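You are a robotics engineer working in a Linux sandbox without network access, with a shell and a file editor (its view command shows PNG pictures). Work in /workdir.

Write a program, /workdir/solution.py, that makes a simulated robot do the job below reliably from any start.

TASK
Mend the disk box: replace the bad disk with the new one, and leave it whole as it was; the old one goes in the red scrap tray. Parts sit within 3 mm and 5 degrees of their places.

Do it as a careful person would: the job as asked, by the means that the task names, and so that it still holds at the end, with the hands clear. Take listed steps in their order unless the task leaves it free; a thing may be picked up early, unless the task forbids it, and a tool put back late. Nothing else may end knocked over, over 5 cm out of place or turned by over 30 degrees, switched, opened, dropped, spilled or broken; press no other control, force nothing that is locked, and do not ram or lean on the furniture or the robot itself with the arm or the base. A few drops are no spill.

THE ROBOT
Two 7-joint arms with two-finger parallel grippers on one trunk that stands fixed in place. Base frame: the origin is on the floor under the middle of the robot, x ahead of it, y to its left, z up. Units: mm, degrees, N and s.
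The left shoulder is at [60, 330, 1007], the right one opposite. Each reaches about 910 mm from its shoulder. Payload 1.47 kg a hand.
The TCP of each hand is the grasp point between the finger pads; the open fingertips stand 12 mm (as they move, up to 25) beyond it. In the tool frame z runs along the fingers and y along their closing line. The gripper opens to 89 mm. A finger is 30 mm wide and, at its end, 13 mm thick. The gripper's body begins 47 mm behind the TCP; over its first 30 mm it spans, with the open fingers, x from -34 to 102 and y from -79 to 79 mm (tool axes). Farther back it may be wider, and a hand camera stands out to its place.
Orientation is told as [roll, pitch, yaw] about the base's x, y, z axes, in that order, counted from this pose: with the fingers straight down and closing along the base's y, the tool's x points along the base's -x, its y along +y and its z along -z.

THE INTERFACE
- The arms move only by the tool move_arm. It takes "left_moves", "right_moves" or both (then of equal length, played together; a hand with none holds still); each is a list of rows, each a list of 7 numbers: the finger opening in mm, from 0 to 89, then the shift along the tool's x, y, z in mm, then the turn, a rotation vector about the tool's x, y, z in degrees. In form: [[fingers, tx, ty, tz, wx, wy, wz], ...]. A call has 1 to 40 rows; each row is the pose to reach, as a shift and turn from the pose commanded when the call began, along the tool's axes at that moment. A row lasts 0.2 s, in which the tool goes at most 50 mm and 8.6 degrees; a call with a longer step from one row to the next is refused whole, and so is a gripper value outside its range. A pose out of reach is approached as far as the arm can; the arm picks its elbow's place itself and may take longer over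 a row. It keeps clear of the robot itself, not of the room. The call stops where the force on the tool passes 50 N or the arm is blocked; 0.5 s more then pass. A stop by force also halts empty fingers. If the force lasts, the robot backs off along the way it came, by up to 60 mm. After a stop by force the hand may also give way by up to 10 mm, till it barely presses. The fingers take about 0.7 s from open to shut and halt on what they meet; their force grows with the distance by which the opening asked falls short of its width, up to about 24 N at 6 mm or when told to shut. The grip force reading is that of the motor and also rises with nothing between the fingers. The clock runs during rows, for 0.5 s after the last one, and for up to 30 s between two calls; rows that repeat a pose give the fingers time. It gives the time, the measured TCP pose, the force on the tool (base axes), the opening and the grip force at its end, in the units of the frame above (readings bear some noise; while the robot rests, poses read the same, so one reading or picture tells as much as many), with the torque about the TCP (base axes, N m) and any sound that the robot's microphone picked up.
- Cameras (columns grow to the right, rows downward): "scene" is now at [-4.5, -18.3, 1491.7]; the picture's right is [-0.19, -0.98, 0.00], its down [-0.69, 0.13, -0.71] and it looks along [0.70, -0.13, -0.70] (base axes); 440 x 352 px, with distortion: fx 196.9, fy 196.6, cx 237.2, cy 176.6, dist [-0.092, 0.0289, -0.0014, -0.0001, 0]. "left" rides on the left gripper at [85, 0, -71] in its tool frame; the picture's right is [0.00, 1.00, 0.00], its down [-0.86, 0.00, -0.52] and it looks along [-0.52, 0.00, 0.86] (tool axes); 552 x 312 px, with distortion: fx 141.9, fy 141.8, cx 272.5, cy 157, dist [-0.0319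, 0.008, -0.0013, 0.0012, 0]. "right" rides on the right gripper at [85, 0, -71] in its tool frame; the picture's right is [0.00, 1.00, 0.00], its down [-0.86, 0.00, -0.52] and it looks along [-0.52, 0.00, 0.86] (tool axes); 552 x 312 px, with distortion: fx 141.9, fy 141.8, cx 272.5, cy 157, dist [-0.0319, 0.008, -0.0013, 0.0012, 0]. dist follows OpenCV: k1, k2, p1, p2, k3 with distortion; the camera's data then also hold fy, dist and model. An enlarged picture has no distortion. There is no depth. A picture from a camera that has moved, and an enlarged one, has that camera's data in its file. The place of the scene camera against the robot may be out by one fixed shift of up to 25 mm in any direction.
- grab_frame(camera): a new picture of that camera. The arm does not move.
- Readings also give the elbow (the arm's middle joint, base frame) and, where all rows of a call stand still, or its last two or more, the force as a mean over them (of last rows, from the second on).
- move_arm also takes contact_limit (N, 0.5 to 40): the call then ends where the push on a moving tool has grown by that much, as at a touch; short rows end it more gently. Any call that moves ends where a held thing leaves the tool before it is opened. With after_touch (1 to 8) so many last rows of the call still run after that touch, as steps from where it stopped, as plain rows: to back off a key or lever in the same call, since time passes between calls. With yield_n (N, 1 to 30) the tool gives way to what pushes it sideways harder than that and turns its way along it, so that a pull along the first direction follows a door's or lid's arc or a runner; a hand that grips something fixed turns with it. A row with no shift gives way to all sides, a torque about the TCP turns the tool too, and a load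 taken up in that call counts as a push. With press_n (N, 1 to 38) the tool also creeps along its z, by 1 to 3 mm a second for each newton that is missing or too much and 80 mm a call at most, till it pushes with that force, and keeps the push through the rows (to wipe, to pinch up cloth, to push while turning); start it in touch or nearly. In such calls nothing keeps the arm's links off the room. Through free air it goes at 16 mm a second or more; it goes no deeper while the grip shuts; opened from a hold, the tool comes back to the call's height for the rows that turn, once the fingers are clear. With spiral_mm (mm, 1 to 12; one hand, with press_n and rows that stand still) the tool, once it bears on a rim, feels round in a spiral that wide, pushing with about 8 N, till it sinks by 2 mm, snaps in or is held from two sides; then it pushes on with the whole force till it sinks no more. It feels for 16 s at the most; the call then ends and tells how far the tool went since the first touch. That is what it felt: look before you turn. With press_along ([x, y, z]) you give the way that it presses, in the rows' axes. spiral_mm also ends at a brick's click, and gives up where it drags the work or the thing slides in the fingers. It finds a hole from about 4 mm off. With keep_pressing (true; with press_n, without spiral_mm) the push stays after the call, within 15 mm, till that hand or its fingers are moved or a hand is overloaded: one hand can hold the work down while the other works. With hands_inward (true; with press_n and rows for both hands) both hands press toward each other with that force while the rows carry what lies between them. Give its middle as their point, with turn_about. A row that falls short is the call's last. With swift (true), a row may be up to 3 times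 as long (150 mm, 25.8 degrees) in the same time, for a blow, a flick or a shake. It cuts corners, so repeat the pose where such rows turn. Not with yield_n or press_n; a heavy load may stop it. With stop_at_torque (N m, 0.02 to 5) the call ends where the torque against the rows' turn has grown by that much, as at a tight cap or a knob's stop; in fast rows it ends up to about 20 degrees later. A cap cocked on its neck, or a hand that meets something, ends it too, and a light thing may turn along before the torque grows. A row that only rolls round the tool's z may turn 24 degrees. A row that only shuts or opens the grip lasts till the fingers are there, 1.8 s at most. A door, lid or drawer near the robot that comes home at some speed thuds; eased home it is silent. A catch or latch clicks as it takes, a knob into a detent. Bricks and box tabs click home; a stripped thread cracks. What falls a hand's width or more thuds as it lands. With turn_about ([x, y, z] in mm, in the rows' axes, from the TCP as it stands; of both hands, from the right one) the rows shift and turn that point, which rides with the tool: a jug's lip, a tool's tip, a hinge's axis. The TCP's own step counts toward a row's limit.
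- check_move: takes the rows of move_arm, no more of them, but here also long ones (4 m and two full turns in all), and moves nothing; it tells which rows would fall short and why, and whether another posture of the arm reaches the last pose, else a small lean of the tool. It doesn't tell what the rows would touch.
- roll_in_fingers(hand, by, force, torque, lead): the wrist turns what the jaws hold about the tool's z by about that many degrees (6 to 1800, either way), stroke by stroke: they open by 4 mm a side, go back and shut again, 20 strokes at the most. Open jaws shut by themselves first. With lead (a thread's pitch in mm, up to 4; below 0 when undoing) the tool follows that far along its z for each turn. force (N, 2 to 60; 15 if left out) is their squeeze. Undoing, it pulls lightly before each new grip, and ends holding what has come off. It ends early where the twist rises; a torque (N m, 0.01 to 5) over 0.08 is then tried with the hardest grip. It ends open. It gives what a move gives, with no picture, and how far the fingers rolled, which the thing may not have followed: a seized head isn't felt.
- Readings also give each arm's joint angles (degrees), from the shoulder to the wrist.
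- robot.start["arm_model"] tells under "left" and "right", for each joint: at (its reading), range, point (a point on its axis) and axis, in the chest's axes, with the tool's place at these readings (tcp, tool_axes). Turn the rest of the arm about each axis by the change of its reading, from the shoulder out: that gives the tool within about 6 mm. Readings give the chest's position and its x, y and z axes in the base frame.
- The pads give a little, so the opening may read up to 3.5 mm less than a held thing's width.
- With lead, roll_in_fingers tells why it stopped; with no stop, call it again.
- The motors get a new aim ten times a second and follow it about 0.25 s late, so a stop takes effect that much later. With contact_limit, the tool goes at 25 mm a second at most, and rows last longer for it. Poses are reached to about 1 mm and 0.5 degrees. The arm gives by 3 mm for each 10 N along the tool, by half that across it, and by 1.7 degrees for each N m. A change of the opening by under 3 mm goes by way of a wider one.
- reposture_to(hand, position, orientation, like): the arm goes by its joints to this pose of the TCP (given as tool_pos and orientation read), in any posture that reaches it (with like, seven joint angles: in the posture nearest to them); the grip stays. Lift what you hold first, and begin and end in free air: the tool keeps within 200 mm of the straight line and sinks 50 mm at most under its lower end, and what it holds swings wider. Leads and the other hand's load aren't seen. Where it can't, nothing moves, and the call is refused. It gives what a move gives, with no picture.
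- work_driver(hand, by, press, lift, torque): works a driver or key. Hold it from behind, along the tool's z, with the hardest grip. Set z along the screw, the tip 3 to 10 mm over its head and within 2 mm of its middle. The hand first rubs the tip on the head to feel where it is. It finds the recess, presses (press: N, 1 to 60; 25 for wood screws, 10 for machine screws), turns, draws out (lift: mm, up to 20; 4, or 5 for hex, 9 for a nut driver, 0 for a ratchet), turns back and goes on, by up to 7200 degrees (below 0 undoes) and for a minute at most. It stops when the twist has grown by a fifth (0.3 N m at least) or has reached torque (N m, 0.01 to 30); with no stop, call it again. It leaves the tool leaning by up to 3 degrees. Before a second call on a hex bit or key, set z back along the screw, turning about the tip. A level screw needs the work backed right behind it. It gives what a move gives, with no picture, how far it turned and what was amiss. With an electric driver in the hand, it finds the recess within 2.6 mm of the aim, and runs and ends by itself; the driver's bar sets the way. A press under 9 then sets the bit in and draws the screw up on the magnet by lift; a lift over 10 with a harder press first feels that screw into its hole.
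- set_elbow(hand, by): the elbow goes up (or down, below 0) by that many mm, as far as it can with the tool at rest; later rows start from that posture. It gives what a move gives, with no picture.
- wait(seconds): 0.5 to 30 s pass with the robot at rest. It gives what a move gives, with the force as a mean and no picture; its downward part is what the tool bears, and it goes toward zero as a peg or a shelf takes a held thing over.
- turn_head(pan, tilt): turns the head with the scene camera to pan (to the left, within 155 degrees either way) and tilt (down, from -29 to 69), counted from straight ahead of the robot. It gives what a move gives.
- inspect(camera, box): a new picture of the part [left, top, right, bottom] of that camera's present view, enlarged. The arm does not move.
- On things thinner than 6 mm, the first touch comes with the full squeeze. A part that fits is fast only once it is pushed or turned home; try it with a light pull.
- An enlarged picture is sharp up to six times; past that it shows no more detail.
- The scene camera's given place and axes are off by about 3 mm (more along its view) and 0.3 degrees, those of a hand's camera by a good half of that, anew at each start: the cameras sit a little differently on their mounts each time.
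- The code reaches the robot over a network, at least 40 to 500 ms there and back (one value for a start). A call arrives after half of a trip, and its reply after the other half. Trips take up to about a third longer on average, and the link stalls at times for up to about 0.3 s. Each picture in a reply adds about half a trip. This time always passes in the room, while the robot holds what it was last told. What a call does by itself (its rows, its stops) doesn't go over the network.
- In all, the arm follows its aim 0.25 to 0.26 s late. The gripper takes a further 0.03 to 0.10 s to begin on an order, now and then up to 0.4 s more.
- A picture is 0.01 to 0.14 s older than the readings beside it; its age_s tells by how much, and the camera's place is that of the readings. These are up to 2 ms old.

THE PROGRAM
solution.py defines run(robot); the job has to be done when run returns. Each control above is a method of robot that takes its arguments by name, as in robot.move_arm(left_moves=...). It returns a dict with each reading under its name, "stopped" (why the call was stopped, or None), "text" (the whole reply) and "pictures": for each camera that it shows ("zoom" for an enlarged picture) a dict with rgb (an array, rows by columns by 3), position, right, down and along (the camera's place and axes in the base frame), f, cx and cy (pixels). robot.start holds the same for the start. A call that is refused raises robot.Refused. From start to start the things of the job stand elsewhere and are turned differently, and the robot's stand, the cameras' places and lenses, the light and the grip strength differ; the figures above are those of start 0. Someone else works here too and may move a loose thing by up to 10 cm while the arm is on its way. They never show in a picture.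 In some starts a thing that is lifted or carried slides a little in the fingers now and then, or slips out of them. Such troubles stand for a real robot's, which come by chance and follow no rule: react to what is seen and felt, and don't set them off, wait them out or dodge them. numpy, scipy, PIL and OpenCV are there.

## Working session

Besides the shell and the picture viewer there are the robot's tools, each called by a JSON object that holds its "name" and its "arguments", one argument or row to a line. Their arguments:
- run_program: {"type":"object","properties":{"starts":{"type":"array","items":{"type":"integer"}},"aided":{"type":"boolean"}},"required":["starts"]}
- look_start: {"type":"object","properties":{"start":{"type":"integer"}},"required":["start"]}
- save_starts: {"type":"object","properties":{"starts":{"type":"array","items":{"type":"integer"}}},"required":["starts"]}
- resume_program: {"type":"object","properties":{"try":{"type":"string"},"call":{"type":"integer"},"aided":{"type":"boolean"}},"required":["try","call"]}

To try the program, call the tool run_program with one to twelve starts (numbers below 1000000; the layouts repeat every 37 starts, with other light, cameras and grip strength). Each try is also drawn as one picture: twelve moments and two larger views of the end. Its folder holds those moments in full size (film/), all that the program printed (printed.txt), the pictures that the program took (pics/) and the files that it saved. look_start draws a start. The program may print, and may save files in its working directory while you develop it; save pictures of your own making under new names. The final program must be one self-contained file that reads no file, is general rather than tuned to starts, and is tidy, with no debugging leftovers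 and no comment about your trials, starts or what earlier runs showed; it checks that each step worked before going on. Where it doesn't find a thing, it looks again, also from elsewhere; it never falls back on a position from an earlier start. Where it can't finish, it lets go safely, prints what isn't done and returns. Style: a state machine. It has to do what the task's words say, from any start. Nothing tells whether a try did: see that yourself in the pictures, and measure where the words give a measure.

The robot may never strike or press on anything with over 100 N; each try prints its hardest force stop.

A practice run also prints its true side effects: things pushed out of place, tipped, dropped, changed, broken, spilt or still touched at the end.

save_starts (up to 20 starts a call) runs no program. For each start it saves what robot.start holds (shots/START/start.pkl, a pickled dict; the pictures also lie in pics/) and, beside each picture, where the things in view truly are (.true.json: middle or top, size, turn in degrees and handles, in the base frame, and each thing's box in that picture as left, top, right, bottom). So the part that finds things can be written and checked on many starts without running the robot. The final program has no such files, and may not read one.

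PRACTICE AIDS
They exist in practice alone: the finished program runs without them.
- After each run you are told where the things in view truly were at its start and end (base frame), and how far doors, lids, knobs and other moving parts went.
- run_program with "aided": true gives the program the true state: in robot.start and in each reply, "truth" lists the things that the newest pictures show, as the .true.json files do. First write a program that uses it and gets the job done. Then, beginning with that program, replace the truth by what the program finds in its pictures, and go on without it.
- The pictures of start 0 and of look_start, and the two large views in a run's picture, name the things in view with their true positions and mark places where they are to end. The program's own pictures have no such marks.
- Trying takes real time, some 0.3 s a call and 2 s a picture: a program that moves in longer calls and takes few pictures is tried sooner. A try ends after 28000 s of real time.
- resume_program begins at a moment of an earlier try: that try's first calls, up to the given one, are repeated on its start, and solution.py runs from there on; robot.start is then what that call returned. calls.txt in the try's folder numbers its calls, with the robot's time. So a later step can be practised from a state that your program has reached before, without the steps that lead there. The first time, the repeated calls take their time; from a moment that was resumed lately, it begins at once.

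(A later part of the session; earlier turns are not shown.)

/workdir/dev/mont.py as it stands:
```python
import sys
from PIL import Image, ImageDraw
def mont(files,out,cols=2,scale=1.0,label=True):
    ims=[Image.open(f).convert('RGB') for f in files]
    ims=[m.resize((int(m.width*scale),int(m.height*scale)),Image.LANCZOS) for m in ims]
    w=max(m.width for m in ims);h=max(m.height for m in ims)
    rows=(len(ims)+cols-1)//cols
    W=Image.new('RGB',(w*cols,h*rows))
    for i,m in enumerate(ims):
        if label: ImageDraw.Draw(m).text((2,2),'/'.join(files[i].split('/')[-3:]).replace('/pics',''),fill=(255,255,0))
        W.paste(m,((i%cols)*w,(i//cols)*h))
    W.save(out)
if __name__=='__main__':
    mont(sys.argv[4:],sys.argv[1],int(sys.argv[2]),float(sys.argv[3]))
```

{"name": "run_program", "arguments": {
  "starts": [0],
  "aided": true
}}

```text
start 0: the program ran to its end; ended at 37 s after 21 calls; force stops 0; side effects: none; picture: runs/010_start0/film.png
truly, at the start (base frame, mm): new disk middle [725.0, -315.0, 818.0], turned -90.0 degrees; disk box lid middle [675.0, -180.0, 897.0], turned -90.0 degrees; scrap tray top [665.0, -22.0, 744.0], turned -90.0 degrees; green lead middle [625.0, 108.0, 743.0]; red scrap tray middle [665.0, -22.0, 760.0], turned -90.0 degrees; yellow lead middle [625.0, 200.0, 743.0]; green plug middle [748.0, 88.0, 747.0], turned -90.0 degrees; green plug middle [748.0, 128.0, 747.0], turned -90.0 degrees; disk box middle [675.0, -180.0, 806.0], turned -90.0 degrees; yellow plug middle [748.0, 178.0, 747.0], turned -90.0 degrees; purple lead middle [625.0, 294.0, 743.0]; yellow plug middle [748.0, 222.0, 747.0], turned -90.0 degrees
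truly, at the end (base frame, mm): new disk middle [725.0, -315.0, 818.0], turned -90.0 degrees; disk box lid middle [675.0, -180.0, 897.0], turned -90.0 degrees; scrap tray top [684.0, -22.0, 744.0], turned -90.0 degrees; disk box middle [675.0, -180.0, 806.0], turned -90.0 degrees; leaflet middle [889.0, -220.0, 873.0], turned -90.0 degrees; red scrap tray middle [684.0, -22.0, 760.0], turned -90.0 degrees; green lead middle [625.0, 108.0, 743.0]
go [ 616.3 -180.   799.8] -> [582.6, -179.7, 799.7] [0.2, -44.7, -0.1] F [-1.9, -0.3, 1.1] T [0.03, 0.01, 0.0] w 0.0 18.2 j [19, 21, -4, 125, -134, 13, -32] stopped in row 6 (right hand): the force on the tool changed by as much as was asked; the commanded pose now lies on the row's line, as far along as the tool got t 18.7 ["stopped in row 6 (right hand): the force on the tool changed by as much as was asked; the commanded pose now lies on the row's line, as far along as the tool got"]
go [579.7 -22.5 785. ] -> [580.5, -23.2, 785.0] [0.2, -0.1, -90.2] F [-0.2, 0.3, -0.2] T [0.02, 0.01, 0.0] w 0.0 20.2 j [23, 38, 8, 94, -7, 47, -54] None t 26.9 []
go [ 659.9 -315.7  789.3] -> [645.3, -316.6, 790.7] [0.2, -44.6, -0.3] F [-1.6, 0.5, 1.4] T [-0.01, -0.03, -0.04] w 0.0 19.8 j [-13, 29, 12, 112, -159, 7, -26] stopped in row 7 (right hand): the force on the tool changed by as much as was asked; the commanded pose now lies on the row's line, as far along as the tool got t 35.4 ["stopped in row 7 (right hand): the force on the tool changed by as much as was asked; the commanded pose now lies on the row's line, as far along as the tool got"]
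```

```bash
cd /workdir; ls; ls dev runs; cat dev/p1_geom.py; cat dev/p2_vision.py
```

```text
dev
pics
runs
shots
solution.py
start0
dev:
kin.py
lib.py
m1.py
m2.py
mont.py
p1_geom.py
p2_vision.py
p3_models.py
reach.py
t1.py
tune.py
tune2.py
view.py
vis.py

runs:
002_start1
003_start0
004_start0
005_start0
006_start0
007_start0
008_start0
009_start0
009_start1
009_start10
009_start11
009_start2
009_start3
009_start4
009_start5
009_start6
009_start7
009_start8
009_start9
010_start0
"""Mend the disk box: take off lid and clamp bar, scrap the bad disk, fit the new one, close up.

The right arm does the work. Its hand camera finds each part by fitting a model of the part's edges to
the pictures. Units are mm, degrees and N; a pose is a 4 x 4 matrix, in the base frame unless named otherwise.
"""
from collections import namedtuple

import cv2
import numpy as np
from scipy.optimize import least_squares
from scipy.spatial.transform import Rotation

X, Y, Z = np.eye(3)


# ---------------------------------------------------------------- poses

def shift(x=0.0, y=0.0, z=0.0):
    pose = np.eye(4)
    pose[:3, 3] = x, y, z
    return pose


def turn(axis, degrees=1.0):
    pose = np.eye(4)
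    pose[:3, :3] = Rotation.from_rotvec(np.asarray(axis, float) * degrees, degrees=True).as_matrix()
    return pose


def from_six(six):
    return shift(*six[:3]) @ turn(six[3:])


def to_six(pose):
    return np.r_[pose[:3, 3], Rotation.from_matrix(pose[:3, :3]).as_rotvec(degrees=True)]


def inverse(pose):
    return np.linalg.inv(pose)


def apply(pose, points):
    return np.asarray(points, float) @ pose[:3, :3].T + pose[:3, 3]


def blend(start, end, part):
    """The pose that lies the given part of the way from start to end."""
    return start @ from_six(part * to_six(inverse(start) @ end))


def gap(a, b):
    """Distance and angle between two poses."""
    six = to_six(inverse(a) @ b)
    return np.linalg.norm(six[:3]), np.linalg.norm(six[3:])


def heading(pose):
    """The turn of a pose about the vertical, told by its y axis."""
    return np.degrees(np.arctan2(-pose[0, 1], pose[1, 1]))


def tilt(pose):
    return np.degrees(np.arccos(np.clip(pose[2, 2], -1, 1)))


def level(pose):
    return shift(*pose[:3, 3]) @ turn(Z, heading(pose))


def wrap(degrees, period=360.0):
    return (degrees + period / 2) % period - period / 2


def unit(vectors):
    return vectors / np.maximum(np.linalg.norm(vectors, axis=-1, keepdims=True), 1e-9)


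DOWN = turn(Y, 180)


def tool_pose(position, yaw=0.0, lean=0.0):
    """A tool pose with the fingers down, turned by yaw and leaning them away from the camera's side."""
    return shift(*position) @ turn(Z, yaw) @ turn(Y, -lean) @ DOWN


# ---------------------------------------------------------------- pictures

class View:
    """One picture with its camera. mount corrects the camera's given place; white is the colour of white."""

    def __init__(self, picture, mount=np.eye(4), white=(1.0, 1.0, 1.0)):
        self.given = shift(*picture['position'])
        axes = np.column_stack([picture[name] for name in ('right', 'down', 'along')])
        self.given[:3, :3] = Rotation.from_matrix(axes).as_matrix()
        self.mount = mount
        self.focal = np.array([picture['f'], picture.get('fy', picture['f'])])
        self.middle = np.array([picture['cx'], picture['cy']])
        self.dist = picture.get('dist')
        self.rgb = np.asarray(picture['rgb'], np.float32) / np.asarray(white, np.float32)
        self.size = np.array(self.rgb.shape[1::-1])
        self.channels = {}

    @property
    def pose(self):
        return self.given @ self.mount

    @property
    def eye(self):
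        return self.pose[:3, 3]

    def project(self, points):
        local = apply(inverse(self.pose), points)
        depth = np.maximum(local[..., 2], 1e-3)
        x, y = np.clip(local[..., 0] / depth, -4, 4), np.clip(local[..., 1] / depth, -4, 4)
        if self.dist is not None:
            k1, k2, p1, p2, k3 = self.dist
            r2 = x * x + y * y
            gain = 1 + r2 * (k1 + r2 * (k2 + r2 * k3))
            x, y = (x * gain + 2 * p1 * x * y + p2 * (r2 + 2 * x * x),
                    y * gain + 2 * p2 * x * y + p1 * (r2 + 2 * y * y))
        return np.stack([x, y], -1) * self.focal + self.middle

    def at_height(self, pixel, height):
        """Where the ray through a pixel meets a level plane, or None."""
        flat = (np.asarray(pixel, float) - self.middle) / self.focal
        if self.dist is not None:
            flat = cv2.undistortPoints(flat.reshape(1, 1, 2), np.eye(3), np.asarray(self.dist, float)).ravel()
        ray = self.pose[:3, :3] @ np.r_[flat, 1.0]
        reach = (height - self.eye[2]) / ray[2]
        return self.eye + reach * ray if reach > 0 else None

    def shows(self, pixels, margin=2):
        return np.all((pixels >= margin) & (pixels <= self.size - 1 - margin), axis=-1)

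    def channel(self, colour):
        """A picture that is high where things have this colour, about 1 above their surroundings."""
        if colour not in self.channels:
            rgb = cv2.GaussianBlur(self.rgb, (0, 0), 0.7)
            r, g, b = np.moveaxis(rgb / np.percentile(rgb.mean(axis=2), 97), 2, 0)
            light = np.sqrt((r + g + b) / 3 + 0.02) * 2
            self.channels[colour] = {
                'dark': lambda: -light,
                'white': lambda: light,
                'pale': lambda: 2 * light + 4 * (r - g),
                'orange': lambda: 4 * np.clip(np.minimum(r - g, g - b), 0, None),
                'green': lambda: 4 * np.clip(g - np.maximum(r, b), 0, None),
                'red': lambda: 3 * np.clip(r - g - abs(g - b), 0, None),
            }[colour]().astype(np.float32)
        return self.channels[colour]

    @staticmethod
    def sample(image, pixels):
        """The image's values at an array of pixels with two leading axes."""
        return cv2.remap(image, pixels.astype(np.float32), None, cv2.INTER_LINEAR, borderMode=cv2.BORDER_REPLICATE)

    def read(self, colour, points):
        """The colour's strength at those of the points that the picture holds."""
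        pixels = self.project(points)
        pixels = pixels[self.shows(pixels)]
        return self.sample(self.channel(colour), pixels[None])[0] if len(pixels) else np.zeros(0)

    def spots(self, colour, count):
        """The pixels of the strongest small patches of a colour."""
        image = self.channel(colour)
        width = int(max(9, self.focal[0] / 11)) | 1
        if colour == 'dark':
            image = cv2.morphologyEx(image, cv2.MORPH_TOPHAT, np.ones((width, width), np.uint8))
        image = cv2.GaussianBlur(image, (0, 0), width / 6)
        rows, columns = np.nonzero(image >= cv2.dilate(image, np.ones((width, width), np.uint8)))
        order = np.argsort(-image[rows, columns])[:count]
        return [(columns[i], rows[i]) for i in order if image[rows[i], columns[i]] > 0.12]


# ---------------------------------------------------------------- models of things

# A block has no outline of its own if its colour is None, and is a flat label if one of its sides is 0.
Block = namedtuple('Block', 'middle size colour bevel', defaults=(None, 0.0))
Outline = namedtuple('Outline', 'points along outward colours')


def hidden_by(blocks, eye, points):
    """Which points are hidden from the eye by the blocks."""
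    hidden = np.zeros(len(points), bool)
    rays = eye - points
    rays = np.where(abs(rays) < 1e-6, 1e-6, rays)
    for block in blocks:
        half = np.array(block.size) / 2 - 0.5 * block.bevel - 0.1
        if half.min() > 0:
            a, b = (block.middle - half - points) / rays, (block.middle + half - points) / rays
            hidden |= np.maximum(np.minimum(a, b).max(axis=1), 0) < np.minimum(np.maximum(a, b).min(axis=1), 1)
    return hidden


def block_edges(block, eye, spacing):
    """Points on the edges that bound a block as the eye sees it, with each edge's way and its outward side."""
    middle, half = np.array(block.middle, float), np.array(block.size, float) / 2
    faces = half == 0 if half.min() == 0 else half > 0

    def facing(axis, side):
        return faces[axis] and side * (eye[axis] - middle[axis]) > half[axis] - block.bevel

    for axis in range(3):
        i, j = (axis + 1) % 3, (axis + 2) % 3
        length = half[axis] - block.bevel - 1.5
        if length <= 0:
            continue
        along = np.eye(3)[axis]
        steps = np.linspace(-length, length, max(3, int(2 * length / spacing) + 1))
        for side_i, side_j in ((1, 1), (1, -1), (-1, 1), (-1, -1)):
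            seen_i, seen_j = facing(i, side_i), facing(j, side_j)
            if seen_i == seen_j:
                continue
            corner = side_i * np.eye(3)[i] + side_j * np.eye(3)[j]
            points = middle + corner * (half - block.bevel) + steps[:, None] * along
            outward = unit(np.cross(along, points - eye))
            outward *= np.sign(outward @ (corner * half))[:, None]
            yield points + block.bevel * outward, np.tile(along, (len(steps), 1)), outward


class Shape:
    """A thing made of blocks. To search for it, patches of key_colour are taken for one of its key points."""

    def __init__(self, name, blocks, key_colour=None, keys=()):
        self.name, self.blocks, self.key_colour, self.keys = name, list(blocks), key_colour, list(keys)

    def outline(self, pose, view, screens=(), spacing=3.0):
        """The edge points that the view can show, in the thing's own frame; screens are (shape, pose) pairs."""
        eye = apply(inverse(pose), view.eye)
        edges = [(*edge, [block.colour] * len(edge[0])) for block in self.blocks if block.colour
                 for edge in block_edges(block, eye, spacing)]
        if not edges:
            return Outline(*np.zeros((3, 0, 3)), np.zeros(0, str))
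        points, along, outward, colours = map(np.concatenate, zip(*edges))
        keep = view.shows(view.project(apply(pose, points)), 4)
        keep &= ~hidden_by(self.blocks, eye, points + 0.5 * unit(eye - points))
        for colour in set(colours):
            alike = [block for block in self.blocks if block.colour == colour]
            keep &= (colours != colour) | ~hidden_by(alike, eye, points + 1.5 * outward + 150 * unit(points - eye))
        for shape, place in screens:
            back = inverse(place)
            keep &= ~hidden_by(shape.blocks, apply(back, view.eye), apply(back @ pose, points))
        return Outline(points[keep], along[keep], outward[keep], colours[keep])

    def corners(self):
        signs = np.array([(x, y, z) for x in (-1, 1) for y in (-1, 1) for z in (-1, 1)])
        return np.concatenate([block.middle + signs * block.size / 2 for block in self.blocks])

    def placed(self, x=0.0, y=0.0, z=0.0):
        return [block._replace(middle=np.add(block.middle, (x, y, z))) for block in self.blocks]


# ---------------------------------------------------------------- fitting models to pictures

Fit = namedtuple('Fit', 'pose quality')


def contrast(shape, pose, view, offsets, reach, screens=()):
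    """How well the shape's outline parts its colours from their surroundings, for each offset of the pose."""
    outline = shape.outline(pose, view, screens, spacing=max(3.0, 2 * reach))
    if len(outline.points) < 8:
        return np.zeros(len(offsets))
    total = np.zeros(len(offsets))
    for colour in set(outline.colours):
        points, outward = (part[outline.colours == colour] for part in (outline.points, outline.outward))
        inner, outer = (view.sample(view.channel(colour), view.project(offsets[:, None] + apply(pose, side)))
                        for side in (points - reach * outward, points + reach * outward))
        total += np.clip(inner - outer, -0.3, 0.7).sum(axis=1)
    return total / (len(outline.points) + 8)


def grid(radius, step, a=X, b=Y):
    steps = np.arange(-np.ceil(radius / step), np.ceil(radius / step) + 1) * step
    return np.array([i * a + j * b for i in steps for j in steps])


def best_of(shape, poses, view, offsets, reach, screens=()):
    """The best match among the poses, each tried at all of the offsets."""
    best = Fit(poses[0], -np.inf)
    for pose in poses:
        scores = contrast(shape, pose, view, offsets, reach, screens)
        if scores.max() > best.quality:
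            best = Fit(shift(*offsets[scores.argmax()]) @ pose, scores.max())
    return best


Match = namedtuple('Match', 'view points pixels normals scale expected')


def match_edges(shape, pose, view, reach, screens):
    """For each point of the outline, the edge in the picture that lies within reach (mm) of it."""
    outline = shape.outline(pose, view, screens)
    if not len(outline.points):
        return None
    points = apply(pose, outline.points)
    pixels = view.project(points)
    normals = unit(view.project(apply(pose, outline.points + 0.5 * outline.along)) - pixels)[:, ::-1] * (1, -1)
    scale = np.sum((view.project(apply(pose, outline.points + outline.outward)) - pixels) * normals, axis=1)
    normals, scale = normals * np.sign(scale)[:, None], abs(scale)
    span = np.maximum(reach * scale, 2.0)
    steps = np.arange(-np.ceil(span.max()) - 1, np.ceil(span.max()) + 1.1, 0.5)
    profiles = np.zeros((len(points), len(steps)))
    for colour in set(outline.colours):
        own = outline.colours == colour
        profiles[own] = view.sample(view.channel(colour), pixels[own, None] + steps[:, None] * normals[own, None])
    falls = np.zeros_like(profiles)
    falls[:, 2:-2] = profiles[:, :-4] - profiles[:, 4:]
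    peaks = (falls >= np.roll(falls, 1, 1)) & (falls > np.roll(falls, -1, 1)) & (abs(steps) <= span[:, None])
    best = np.argmax(falls * peaks * np.exp(-0.7 * (steps / span[:, None]) ** 2), axis=1).clip(1, len(steps) - 2)
    before, top, after = (falls[np.arange(len(points)), best + k] for k in (-1, 0, 1))
    found = peaks[np.arange(len(points)), best] & (top > 0.09)
    offset = steps[best] + 0.25 * (before - after) / np.minimum(before - 2 * top + after, -1e-6)
    return Match(view, outline.points[found], (pixels + offset[:, None] * normals)[found], normals[found],
                 scale[found], len(points))


def misfit(match, pose):
    """How far the matched edges lie from the outline, in units of what is to be expected."""
    apart = np.sum((match.view.project(apply(pose, match.points)) - match.pixels) * match.normals, axis=1)
    return apart / np.hypot(0.3, 0.2 * match.scale)


def fit(shape, pose, views, freedom, reach=3.0, screens=(), frame=None, mount_freedom=None):
    """Fits the shape's pose to the views.

    freedom tells how far the pose may be off along and about the axes of frame (its own if left out).
    With mount_freedom the camera's mount is fitted too, and set in the views.
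    """
    frame = pose if frame is None else frame
    rest, mount = inverse(frame) @ pose, views[0].mount
    freedom = np.r_[freedom, np.zeros(6) if mount_freedom is None else mount_freedom]
    free = freedom > 0

    def place(values):
        change = np.zeros(12)
        change[free] = values * freedom[free]
        if mount_freedom is not None:
            for view in views:
                view.mount = mount @ from_six(change[6:])
        return frame @ from_six(change[:6]) @ rest

    def residuals(values):
        placed = place(values)
        errors = np.concatenate([misfit(match, placed) for match in matches])
        return np.r_[np.sign(errors) * softness * np.sqrt(np.log1p((errors / softness) ** 2)), 2 * values]

    values = np.zeros(free.sum())
    for span, softness in ((reach, reach * 1.5), (reach * 0.6, reach), (1.2, 1.5), (0.8, 1.0)):
        matches = [match for view in views if (match := match_edges(shape, place(values), view, span, screens))]
        if sum(len(match.points) for match in matches) < 12:
            return Fit(place(values * 0), 0.0)
        values = least_squares(residuals, values, diff_step=1e-3, max_nfev=12).x
    pose = place(values)
    good = sum(np.sum(abs(misfit(match, pose)) < 2.5) for match in matches)
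    return Fit(pose, good / (sum(match.expected for match in matches) + 4))


def search(shape, view, rests, yaws, allowed, rises=(0.0,), count=3):
    """The likeliest poses of a shape in a wide view.

    rests are the ways it may lie, each at its height, and rises how much higher than that it may be.
    """
    found = []
    for pixel in view.spots(shape.key_colour, 30):
        for rest in rests:
            for key in apply(rest, shape.keys):
                points = [view.at_height(pixel, key[2] + rise) for rise in rises]
                points = [point for point in points if point is not None and allowed(point)]
                if points:
                    point = points[len(points) // 2]
                    poses = [shift(*point) @ turn(Z, yaw) @ shift(*-key) @ rest for yaw in yaws]
                    offsets = np.concatenate([other - point + grid(10, 5) for other in points])
                    found.append(best_of(shape, poses, view, offsets, 4.0))
    found = [narrow(shape, pose, view, 8, 8) for pose, _ in sorted(found, key=lambda f: -f.quality)[:count + 3]]
    return sorted(found, key=lambda f: -f.quality)[:count]


def narrow(shape, pose, view, radius, angle, screens=()):
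    """The best match within a radius and a turn about the vertical from a pose."""
    reach = max(1.5, np.linalg.norm(view.eye - pose[:3, 3]) / view.focal[0])
    poses = [shift(*pose[:3, 3]) @ turn(Z, yaw) @ shift(*-pose[:3, 3]) @ pose
             for yaw in np.linspace(-angle, angle, 2 * int(np.ceil(angle / 2.5)) + 1)]
    return best_of(shape, poses, view, grid(radius, reach), reach, screens)
```

```bash
cd /workdir; cat dev/p3_models.py; cat dev/lib.py; cat dev/vis.py; cat dev/t1.py
```

```text
# ---------------------------------------------------------------- the parts

# The box's frame lies on the bench under its middle, with x from its front to its back. The frames of lid,
# bar and disks lie in the middle of their top faces, with the box's axes when they are in their seats.
LID_HEIGHT, BAR_HEIGHT, DISK_HEIGHT = 60.0, 48.0, 147.0
DECK = 125.0
LID_SEAT, BAR_SEAT, DISK_SEAT = 179.0, 173.0, 159.0
SLOTS = (24.0, -24.0)


def disk(name, colour):
    labels = [Block((x, 0, 0), (30, 16, 0), colour) for x in (-30, 30)]
    return Shape(name, [Block((0, 0, -DISK_HEIGHT / 2), (102, 20, DISK_HEIGHT))] + labels, colour, [(30, 0, 0), (-30, 0, 0)])


LID = Shape('lid', [Block((0, 0, 7), (18, 56, 18), 'dark', 2.0),
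                    Block((0, 0, -LID_HEIGHT / 2), (126, 114, LID_HEIGHT)),
                    Block((0, 0, 0), (126, 114, 0), 'pale')], 'dark', [(0, 0, 10)])
BAR = Shape('clamp bar', [Block((0, 0, -6), (22, 104, 12), 'orange', 1.0)]
            + [Block((0, y, -29), (12, 12, 38), 'orange') for y in (-46, 46)], 'orange', [(0, 0, -6)])
GOOD_DISK, BAD_DISK, NEW_DISK = disk('good disk', 'white'), disk('bad disk', 'red'), disk('new disk', 'green')
BODY = Shape('box', [Block((0, 0, 59.5), (126, 114, 119)), Block((-63, 0, 62), (0, 100, 96), 'dark')])
CLOSED_BOX = Shape('box', BODY.blocks + LID.placed(z=LID_SEAT), 'dark', [(0, 0, LID_SEAT + 10)])
TRAY = Shape('scrap tray', [Block((0, 0, 20), (180, 130, 40), 'red')], 'red', [(0, 0, 20)])


import numpy as np, cv2
from scipy.spatial.transform import Rotation as Rot
R0 = np.diag([-1.0, 1.0, -1.0])
def ori2R(o):
    return Rot.from_euler('xyz', o, degrees=True).as_matrix() @ R0
class Arm:
    def __init__(s, robot, hand, r=None):
        s.robot=robot; s.hand=hand
        s.r = r or robot.start
        s.w=min(89,s.r[hand+'_width']) if s.r[hand+'_gripper_force']<3 else 0
    @property
    def p(s): return np.array(s.r[s.hand+'_tool_pos'],float)
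    @property
    def R(s): return ori2R(s.r[s.hand+'_orientation'])
    def log(s,tag):
        h=s.hand
        print(tag,'->',s.r[h+'_tool_pos'],s.r[h+'_orientation'],'F',s.r[h+'_wrist_force'],'T',s.r[h+'_torque'],'w',s.r[h+'_width'],s.r[h+'_gripper_force'],'j',[int(j) for j in s.r[h+'_joint angles']],s.r['stopped'],'t',s.r['time_s'], [l for l in s.r['text'].split('\n') if not l.startswith(('left_','right_','chest','head','time_s','right joints','left joints'))])
    def go(s,p=None,R=None,w=None,step=35,astep=7,hold=0,**kw):
        p=s.p if p is None else np.array(p,float); R=s.R if R is None else R
        w=s.w if w is None else w
        d=s.R.T@(p-s.p); rv=Rot.from_matrix(s.R.T@R).as_rotvec(degrees=True)
        n=max(1,int(np.ceil(max(np.linalg.norm(d)/step,np.linalg.norm(rv)/astep))))
        n=min(n,40-hold)
        rows=[[float(w),*map(float,d*i/n),*map(float,rv*i/n)] for i in range(1,n+1)]
        rows+= [rows[-1]]*hold
        s.r=s.robot.move_arm(**{s.hand+'_moves':rows},**kw)
        s.w=w
        s.log('go %s'%np.round(p,1))
        return s.r
    def by(s,d,**kw): return s.go(s.p+d,**kw)
    def grip(s,w): return s.go(w=w,hold=3)
    def repost(s,p,o,like):
        s.r=s.robot.reposture_to(hand=s.hand,position=list(map(float,p)),orientation=list(map(float,o)),like=like); s.log('repost')
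def proj(pic,P):
    P=np.atleast_2d(np.array(P,float))-pic['position']
    x=P@pic['right']/(P@pic['along']); y=P@pic['down']/(P@pic['along'])
    if 'dist' in pic and pic['dist'] is not None:
        k1,k2,p1,p2,k3=pic['dist']; r2=x*x+y*y; g=1+k1*r2+k2*r2**2+k3*r2**3
        x,y=x*g+2*p1*x*y+p2*(r2+2*x*x), y*g+p1*(r2+2*y*y)+2*p2*x*y
    return np.c_[pic['cx']+pic['f']*x, pic['cy']+pic.get('fy',pic['f'])*y]
def zoom(robot,cam,pic,P,hw):
    u,v=proj(pic,P)[0]
    H,W=pic['rgb'].shape[:2]
    hh=hw*H/W
    return robot.inspect(camera=cam,box=[int(max(0,u-hw)),int(max(0,v-hh)),int(min(W,u+hw)),int(min(H,v+hh))])['pictures']['zoom']
def shot(robot,cam,P=None,hw=100):
    pic=robot.grab_frame(camera=cam)['pictures'][cam]
    if P is not None: return zoom(robot,cam,pic,P,hw)
    return pic
def tr(robot):
    r=robot.grab_frame(camera='scene')
    for t in r.get('truth',[]):
        if 'lead' in t['name'] or 'plug' in t['name'] or 'tray' in t['name']: continue
        print('   ',{k:v for k,v in t.items() if k!='box'})
    return r['pictures']['scene']
import json,glob,time
for f in ('p1_geom','p2_vision','p3_models'): exec(open('/workdir/dev/%s.py'%f).read())
np.set_printoptions(suppress=True,precision=2,linewidth=170)
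def load(path):
    d=json.load(open(path[:-4]+'.json'))
    p={k:(np.array(v,float) if isinstance(v,list) else v) for k,v in d.items()}
    p['rgb']=cv2.imread(path)[:,:,::-1].copy()
    return p
def draw(view,shape,pose,screens=(),s=2,crop=True):
    im=np.clip(view.rgb,0,255).astype(np.uint8)
    im=cv2.resize(im,None,fx=s,fy=s,interpolation=cv2.INTER_CUBIC)
    o=shape.outline(pose,view,screens)
    m=match_edges(shape,pose,view,0.8,screens)
    for u,v in view.project(apply(pose,o.points)): cv2.circle(im,(int(round((u+.5)*s-.5)),int(round((v+.5)*s-.5))),1,(255,0,255),-1)
    if m:
        for (u,v),e in zip(view.project(apply(pose,m.points)),misfit(m,pose)):
            if abs(e)<2.5: cv2.circle(im,(int(round((u+.5)*s-.5)),int(round((v+.5)*s-.5))),1,(0,255,255) if abs(e)<1 else (255,255,0),-1)
    return im
def save(ims,out='/workdir/pics/m.png',cols=3):
    h=max(i.shape[0] for i in ims);w=max(i.shape[1] for i in ims)
    W=np.zeros((h*((len(ims)+cols-1)//cols),w*cols,3),np.uint8)
    for k,i in enumerate(ims): W[k//cols*h:k//cols*h+i.shape[0],k%cols*w:k%cols*w+i.shape[1]]=i
    cv2.imwrite(out,W[:,:,::-1])
BOX={0:(675,-180),1:(725,-230),2:(675,-230),3:(675,-180),4:(675,-180),5:(675,-230),6:(675,-180),7:(675,-180),8:(675,-180),9:(675,-230),10:(675,-280),11:(675,-230)}
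from vis import *
ims=[]
for s in range(12):
    d=f'/workdir/runs/009_start{s}/pics/'
    wide=View(load(sorted(glob.glob(d+'*right.png'))[1]))
    Z_=[View(load(f)) for f in sorted(glob.glob(d+'*zoom.png'))]
    T=shift(*BOX[s],740)
    t=time.time()
    c=search(CLOSED_BOX,wide,[shift(z=z) for z in range(660,840,20)],range(-40,41,10),lambda p:350<p[0]<950 and -700<p[1]<300)
    t1=time.time()-t
    f=fit(CLOSED_BOX,c[0].pose,[wide],[10,10,20,0,0,5],8)
    g=narrow(CLOSED_BOX,f.pose,Z_[1],6,3)
    g=fit(CLOSED_BOX,g.pose,[Z_[1]],[10,10,20,0,0,5],4)
    h=fit(CLOSED_BOX,g.pose,Z_[1:4],[5,5,5,0,0,2],4,mount_freedom=[2,2,2,.2,.2,.2])
    h=fit(CLOSED_BOX,h.pose,Z_[1:4],[5,5,5,0,0,2],2,mount_freedom=[2,2,2,.2,.2,.2])
    e=lambda p:to_six(inverse(T)@p)[[0,1,2,5]]
    print(s,round(t1,1),np.array([x.quality for x in c]),e(f.pose),round(f.quality,2),e(g.pose),round(g.quality,2),'|',e(h.pose),round(h.quality,2),to_six(Z_[1].mount),round(time.time()-t,1))
    if s in (0,6): ims+=[draw(v,CLOSED_BOX,h.pose,s=1.2) for v in Z_[1:4]]
save(ims)
```

```bash
cd /workdir; ls runs/010_start0 runs/010_start0/pics runs/008_start0/pics | head -100; cat shots/0/pics/*scene*.true.json | head -80; ls shots/0 shots/0/pics; nproc; free -g
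```

```text
runs/008_start0/pics:
143_scene.json
143_scene.png
157_right.json
157_right.png
158_zoom.json
158_zoom.png
159_scene.json
159_scene.png
160_zoom.json
160_zoom.png
179_scene.json
179_scene.png
182_right.json
182_right.png
183_zoom.json
183_zoom.png
187_right.json
187_right.png
188_zoom.json
188_zoom.png
197_right.json
197_right.png
198_zoom.json
198_zoom.png
214_scene.json
214_scene.png
226_right.json
226_right.png
227_zoom.json
227_zoom.png
246_scene.json
246_scene.png

runs/010_start0:
calls.txt
film
film.png
pics
printed.txt
solution.py

runs/010_start0/pics:
000_left.json
000_left.png
000_right.json
000_right.png
000_scene.json
000_scene.png
005_scene.json
005_scene.png
007_scene.json
007_scene.png
008_zoom.json
008_zoom.png
010_zoom.json
010_zoom.png
{"time_s": 0.0, "things": [{"name": "new disk", "centre": [725.0, -315.0, 818.0], "size": [20.0, 102.0, 147.0], "yaw": -90.0, "tilt": 0, "foot_top_z": [745.0, 892.0], "box": [261, 144, 273, 175]}, {"name": "disk box lid", "centre": [675.0, -180.0, 897.0], "size": [117.0, 128.0, 76.0], "yaw": -90.0, "tilt": 0, "foot_top_z": [859.0, 935.0], "box": [228, 146, 259, 177]}, {"name": "scrap tray", "top": [665.0, -22.0, 744.0], "size": [124.0, 174.0], "yaw": -90.0}, {"name": "green lead", "centre": [625.0, 108.0, 743.0], "corners": [[538.0, 94.0, 742.0], [725.0, 88.0, 747.0], [725.0, 128.0, 747.0], [538.0, 121.0, 742.0]], "top_z": 748.0, "box": [180, 181, 192, 214]}, {"name": "red scrap tray", "centre": [665.0, -22.0, 760.0], "size": [130.0, 180.0, 40.0], "yaw": -90.0, "tilt": 0, "foot_top_z": [740.0, 780.0], "box": [197, 169, 227, 203]}, {"name": "yellow lead", "centre": [625.0, 200.0, 743.0], "corners": [[542.0, 182.0, 742.0], [725.0, 178.0, 747.0], [725.0, 222.0, 747.0], [542.0, 218.0, 742.0]], "top_z": 748.0, "box":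 [160, 184, 172, 217]}, {"name": "green plug", "centre": [748.0, 88.0, 747.0], "size": [16.0, 15.0, 43.0], "yaw": -90.0, "tilt": 90, "foot_top_z": [740.0, 755.0]}, {"name": "green plug", "centre": [748.0, 128.0, 747.0], "size": [16.0, 15.0, 43.0], "yaw": -90.0, "tilt": 90, "foot_top_z": [740.0, 755.0]}, {"name": "disk box", "centre": [675.0, -180.0, 806.0], "size": [116.0, 129.0, 132.0], "yaw": -90.0, "tilt": 0, "foot_top_z": [740.0, 872.0], "box": [229, 161, 258, 193]}, {"name": "yellow plug", "centre": [748.0, 178.0, 747.0], "size": [20.0, 15.0, 43.0], "yaw": -90.0, "tilt": 90, "foot_top_z": [740.0, 755.0], "box": [169, 177, 174, 184]}, {"name": "purple lead", "centre": [625.0, 294.0, 743.0], "corners": [[542.0, 276.0, 742.0], [725.0, 270.0, 747.0], [725.0, 317.0, 747.0], [542.0, 312.0, 742.0]], "top_z": 748.0, "box": [138, 186, 155, 220]}, {"name": "yellow plug", "centre": [748.0, 222.0, 747.0], "size": [20.0, 15.0, 43.0], "yaw": -90.0, "tilt": 90, "foot_top_z": [740.0, 755.0], "box": [161, 178, 166, 185]}]}shots/0:
pics
start.pkl

shots/0/pics:
000_left.json
000_left.png
000_left.true.json
000_right.json
000_right.png
000_right.true.json
000_scene.json
000_scene.png
000_scene.true.json
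2
               total        used        free      shared  buff/cache   available
Mem:               3           0           3           0           0           3
Swap:              0           0           0
```

View /workdir/start0/pics/000_scene.png

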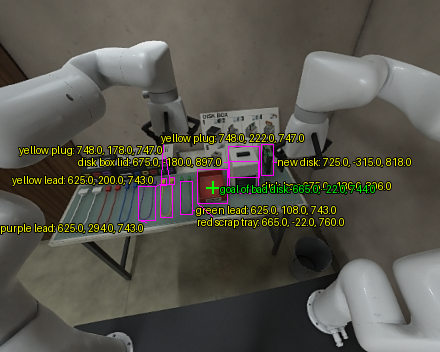

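```bash
cd /workdir; python3 dev/mont.py pics/m.png 2 2 runs/010_start0/pics/008_zoom.png runs/010_start0/pics/010_zoom.png; cat runs/010_start0/pics/008_zoom.json; cat runs/010_start0/calls.txt; ls runs/009_start0/pics runs/005_start0/pics runs/006_start0/pics runs/007_start0/pics | grep png | tr '\n' ' '
```

```text
{"position": [-3.9, -28.1, 1496.5], "right": [-0.2758, -0.9612, 0.0], "down": [-0.644, 0.1848, -0.7424], "along": [0.7136, -0.2048, -0.67], "f": 774.2, "cx": 232.8, "cy": 185.5, "age_s": 0.118}1 2.6 s move_arm
2 4.7 s reposture_to
3 8.3 s move_arm
4 8.4 s grab_frame
5 9.7 s turn_head
6 9.8 s grab_frame
7 10.0 s inspect
8 13.3 s move_arm
9 13.4 s inspect
10 15.9 s move_arm
11 16.8 s move_arm
12 18.7 s move_arm
13 19.8 s move_arm
14 23.5 s move_arm
15 24.5 s move_arm
16 26.9 s move_arm
17 27.9 s move_arm
18 31.8 s move_arm
19 33.2 s move_arm
20 35.4 s move_arm
21 37.1 s move_arm
000_left.png 000_right.png 000_scene.png 005_right.png 006_zoom.png 009_right.png 010_zoom.png 013_right.png 015_right.png 023_scene.png 024_zoom.png 031_scene.png 032_zoom.png 034_right.png 035_zoom.png 038_right.png 039_zoom.png 041_right.png 042_zoom.png 043_scene.png 045_scene.png 052_right.png 053_zoom.png 063_scene.png 064_zoom.png 065_right.png 066_zoom.png 068_scene.png 069_zoom.png 075_scene.png 076_zoom.png 078_right.png 079_zoom.png 098_scene.png 099_zoom.png 100_right.png 101_right.png 102_zoom.png 104_zoom.png 118_scene.png 119_zoom.png 122_scene.png 123_zoom.png 124_left.png 127_scene.png 128_zoom.png 131_right.png 132_zoom.png 135_right.png 136_zoom.png 138_right.png 139_zoom.png 140_scene.png 000_left.png 000_right.png 000_scene.png 003_right.png 004_scene.png 005_zoom.png 007_right.png 008_zoom.png 010_right.png 011_zoom.png 014_right.png 015_zoom.png 017_right.png 018_zoom.png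 
```

View /workdir/pics/m.png

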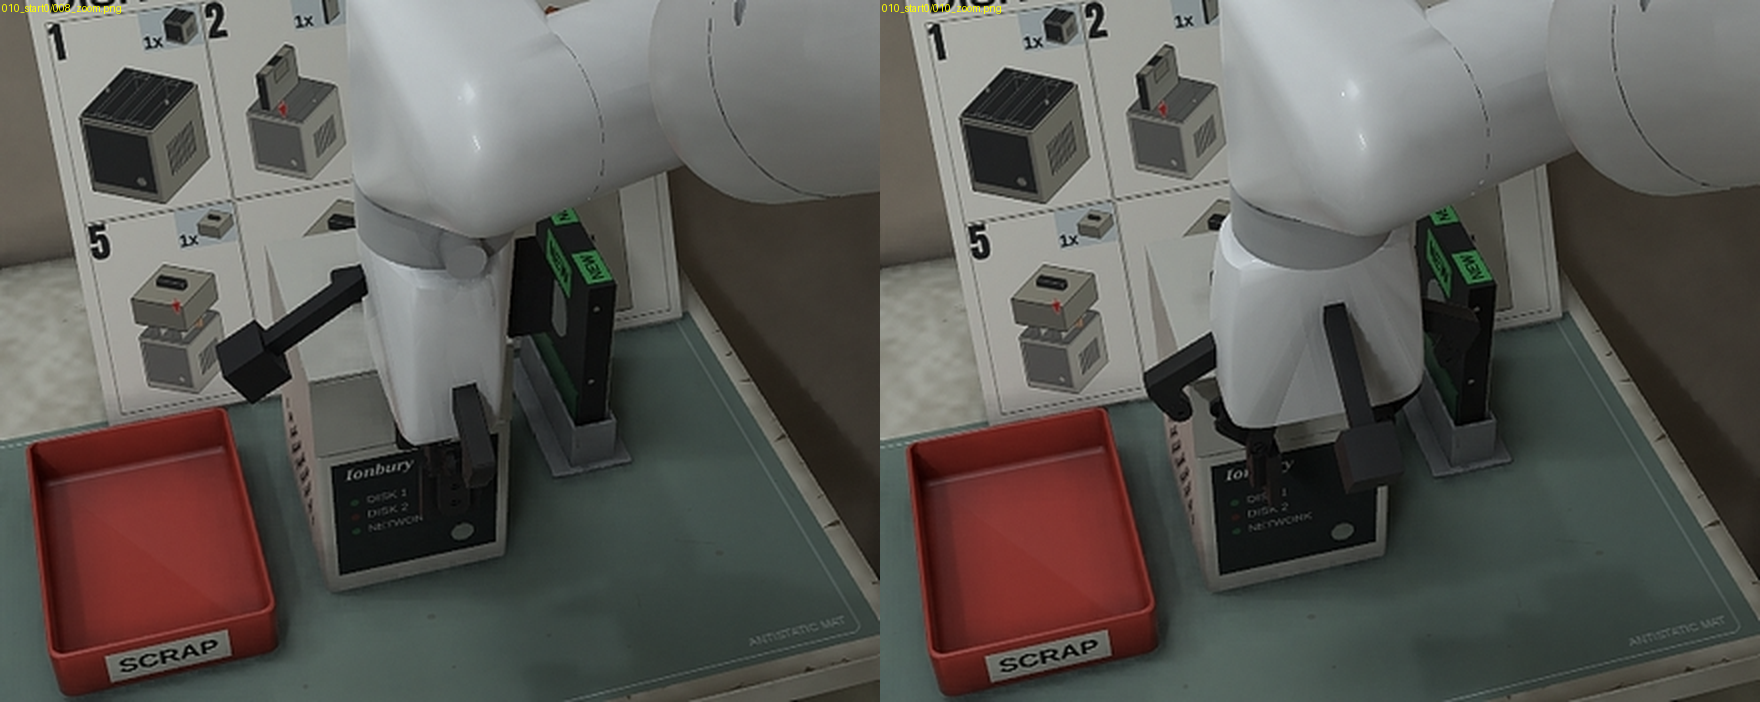

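```bash
cd /workdir; ls runs/00[5678]_start0/pics/*right.png; python3 dev/mont.py pics/m.png 3 1.1 runs/005_start0/pics/0[01]?_right.png runs/006_start0/pics/0[3-9]?_right.png runs/007_start0/pics/1??_right.png runs/008_start0/pics/*_right.png
```

```text
runs/005_start0/pics/000_right.png
runs/005_start0/pics/005_right.png
runs/005_start0/pics/009_right.png
runs/005_start0/pics/013_right.png
runs/005_start0/pics/015_right.png
runs/005_start0/pics/034_right.png
runs/005_start0/pics/038_right.png
runs/005_start0/pics/041_right.png
runs/006_start0/pics/052_right.png
runs/006_start0/pics/065_right.png
runs/006_start0/pics/078_right.png
runs/006_start0/pics/100_right.png
runs/006_start0/pics/101_right.png
runs/007_start0/pics/131_right.png
runs/007_start0/pics/135_right.png
runs/007_start0/pics/138_right.png
runs/008_start0/pics/157_right.png
runs/008_start0/pics/182_right.png
runs/008_start0/pics/187_right.png
runs/008_start0/pics/197_right.png
runs/008_start0/pics/226_right.png
```

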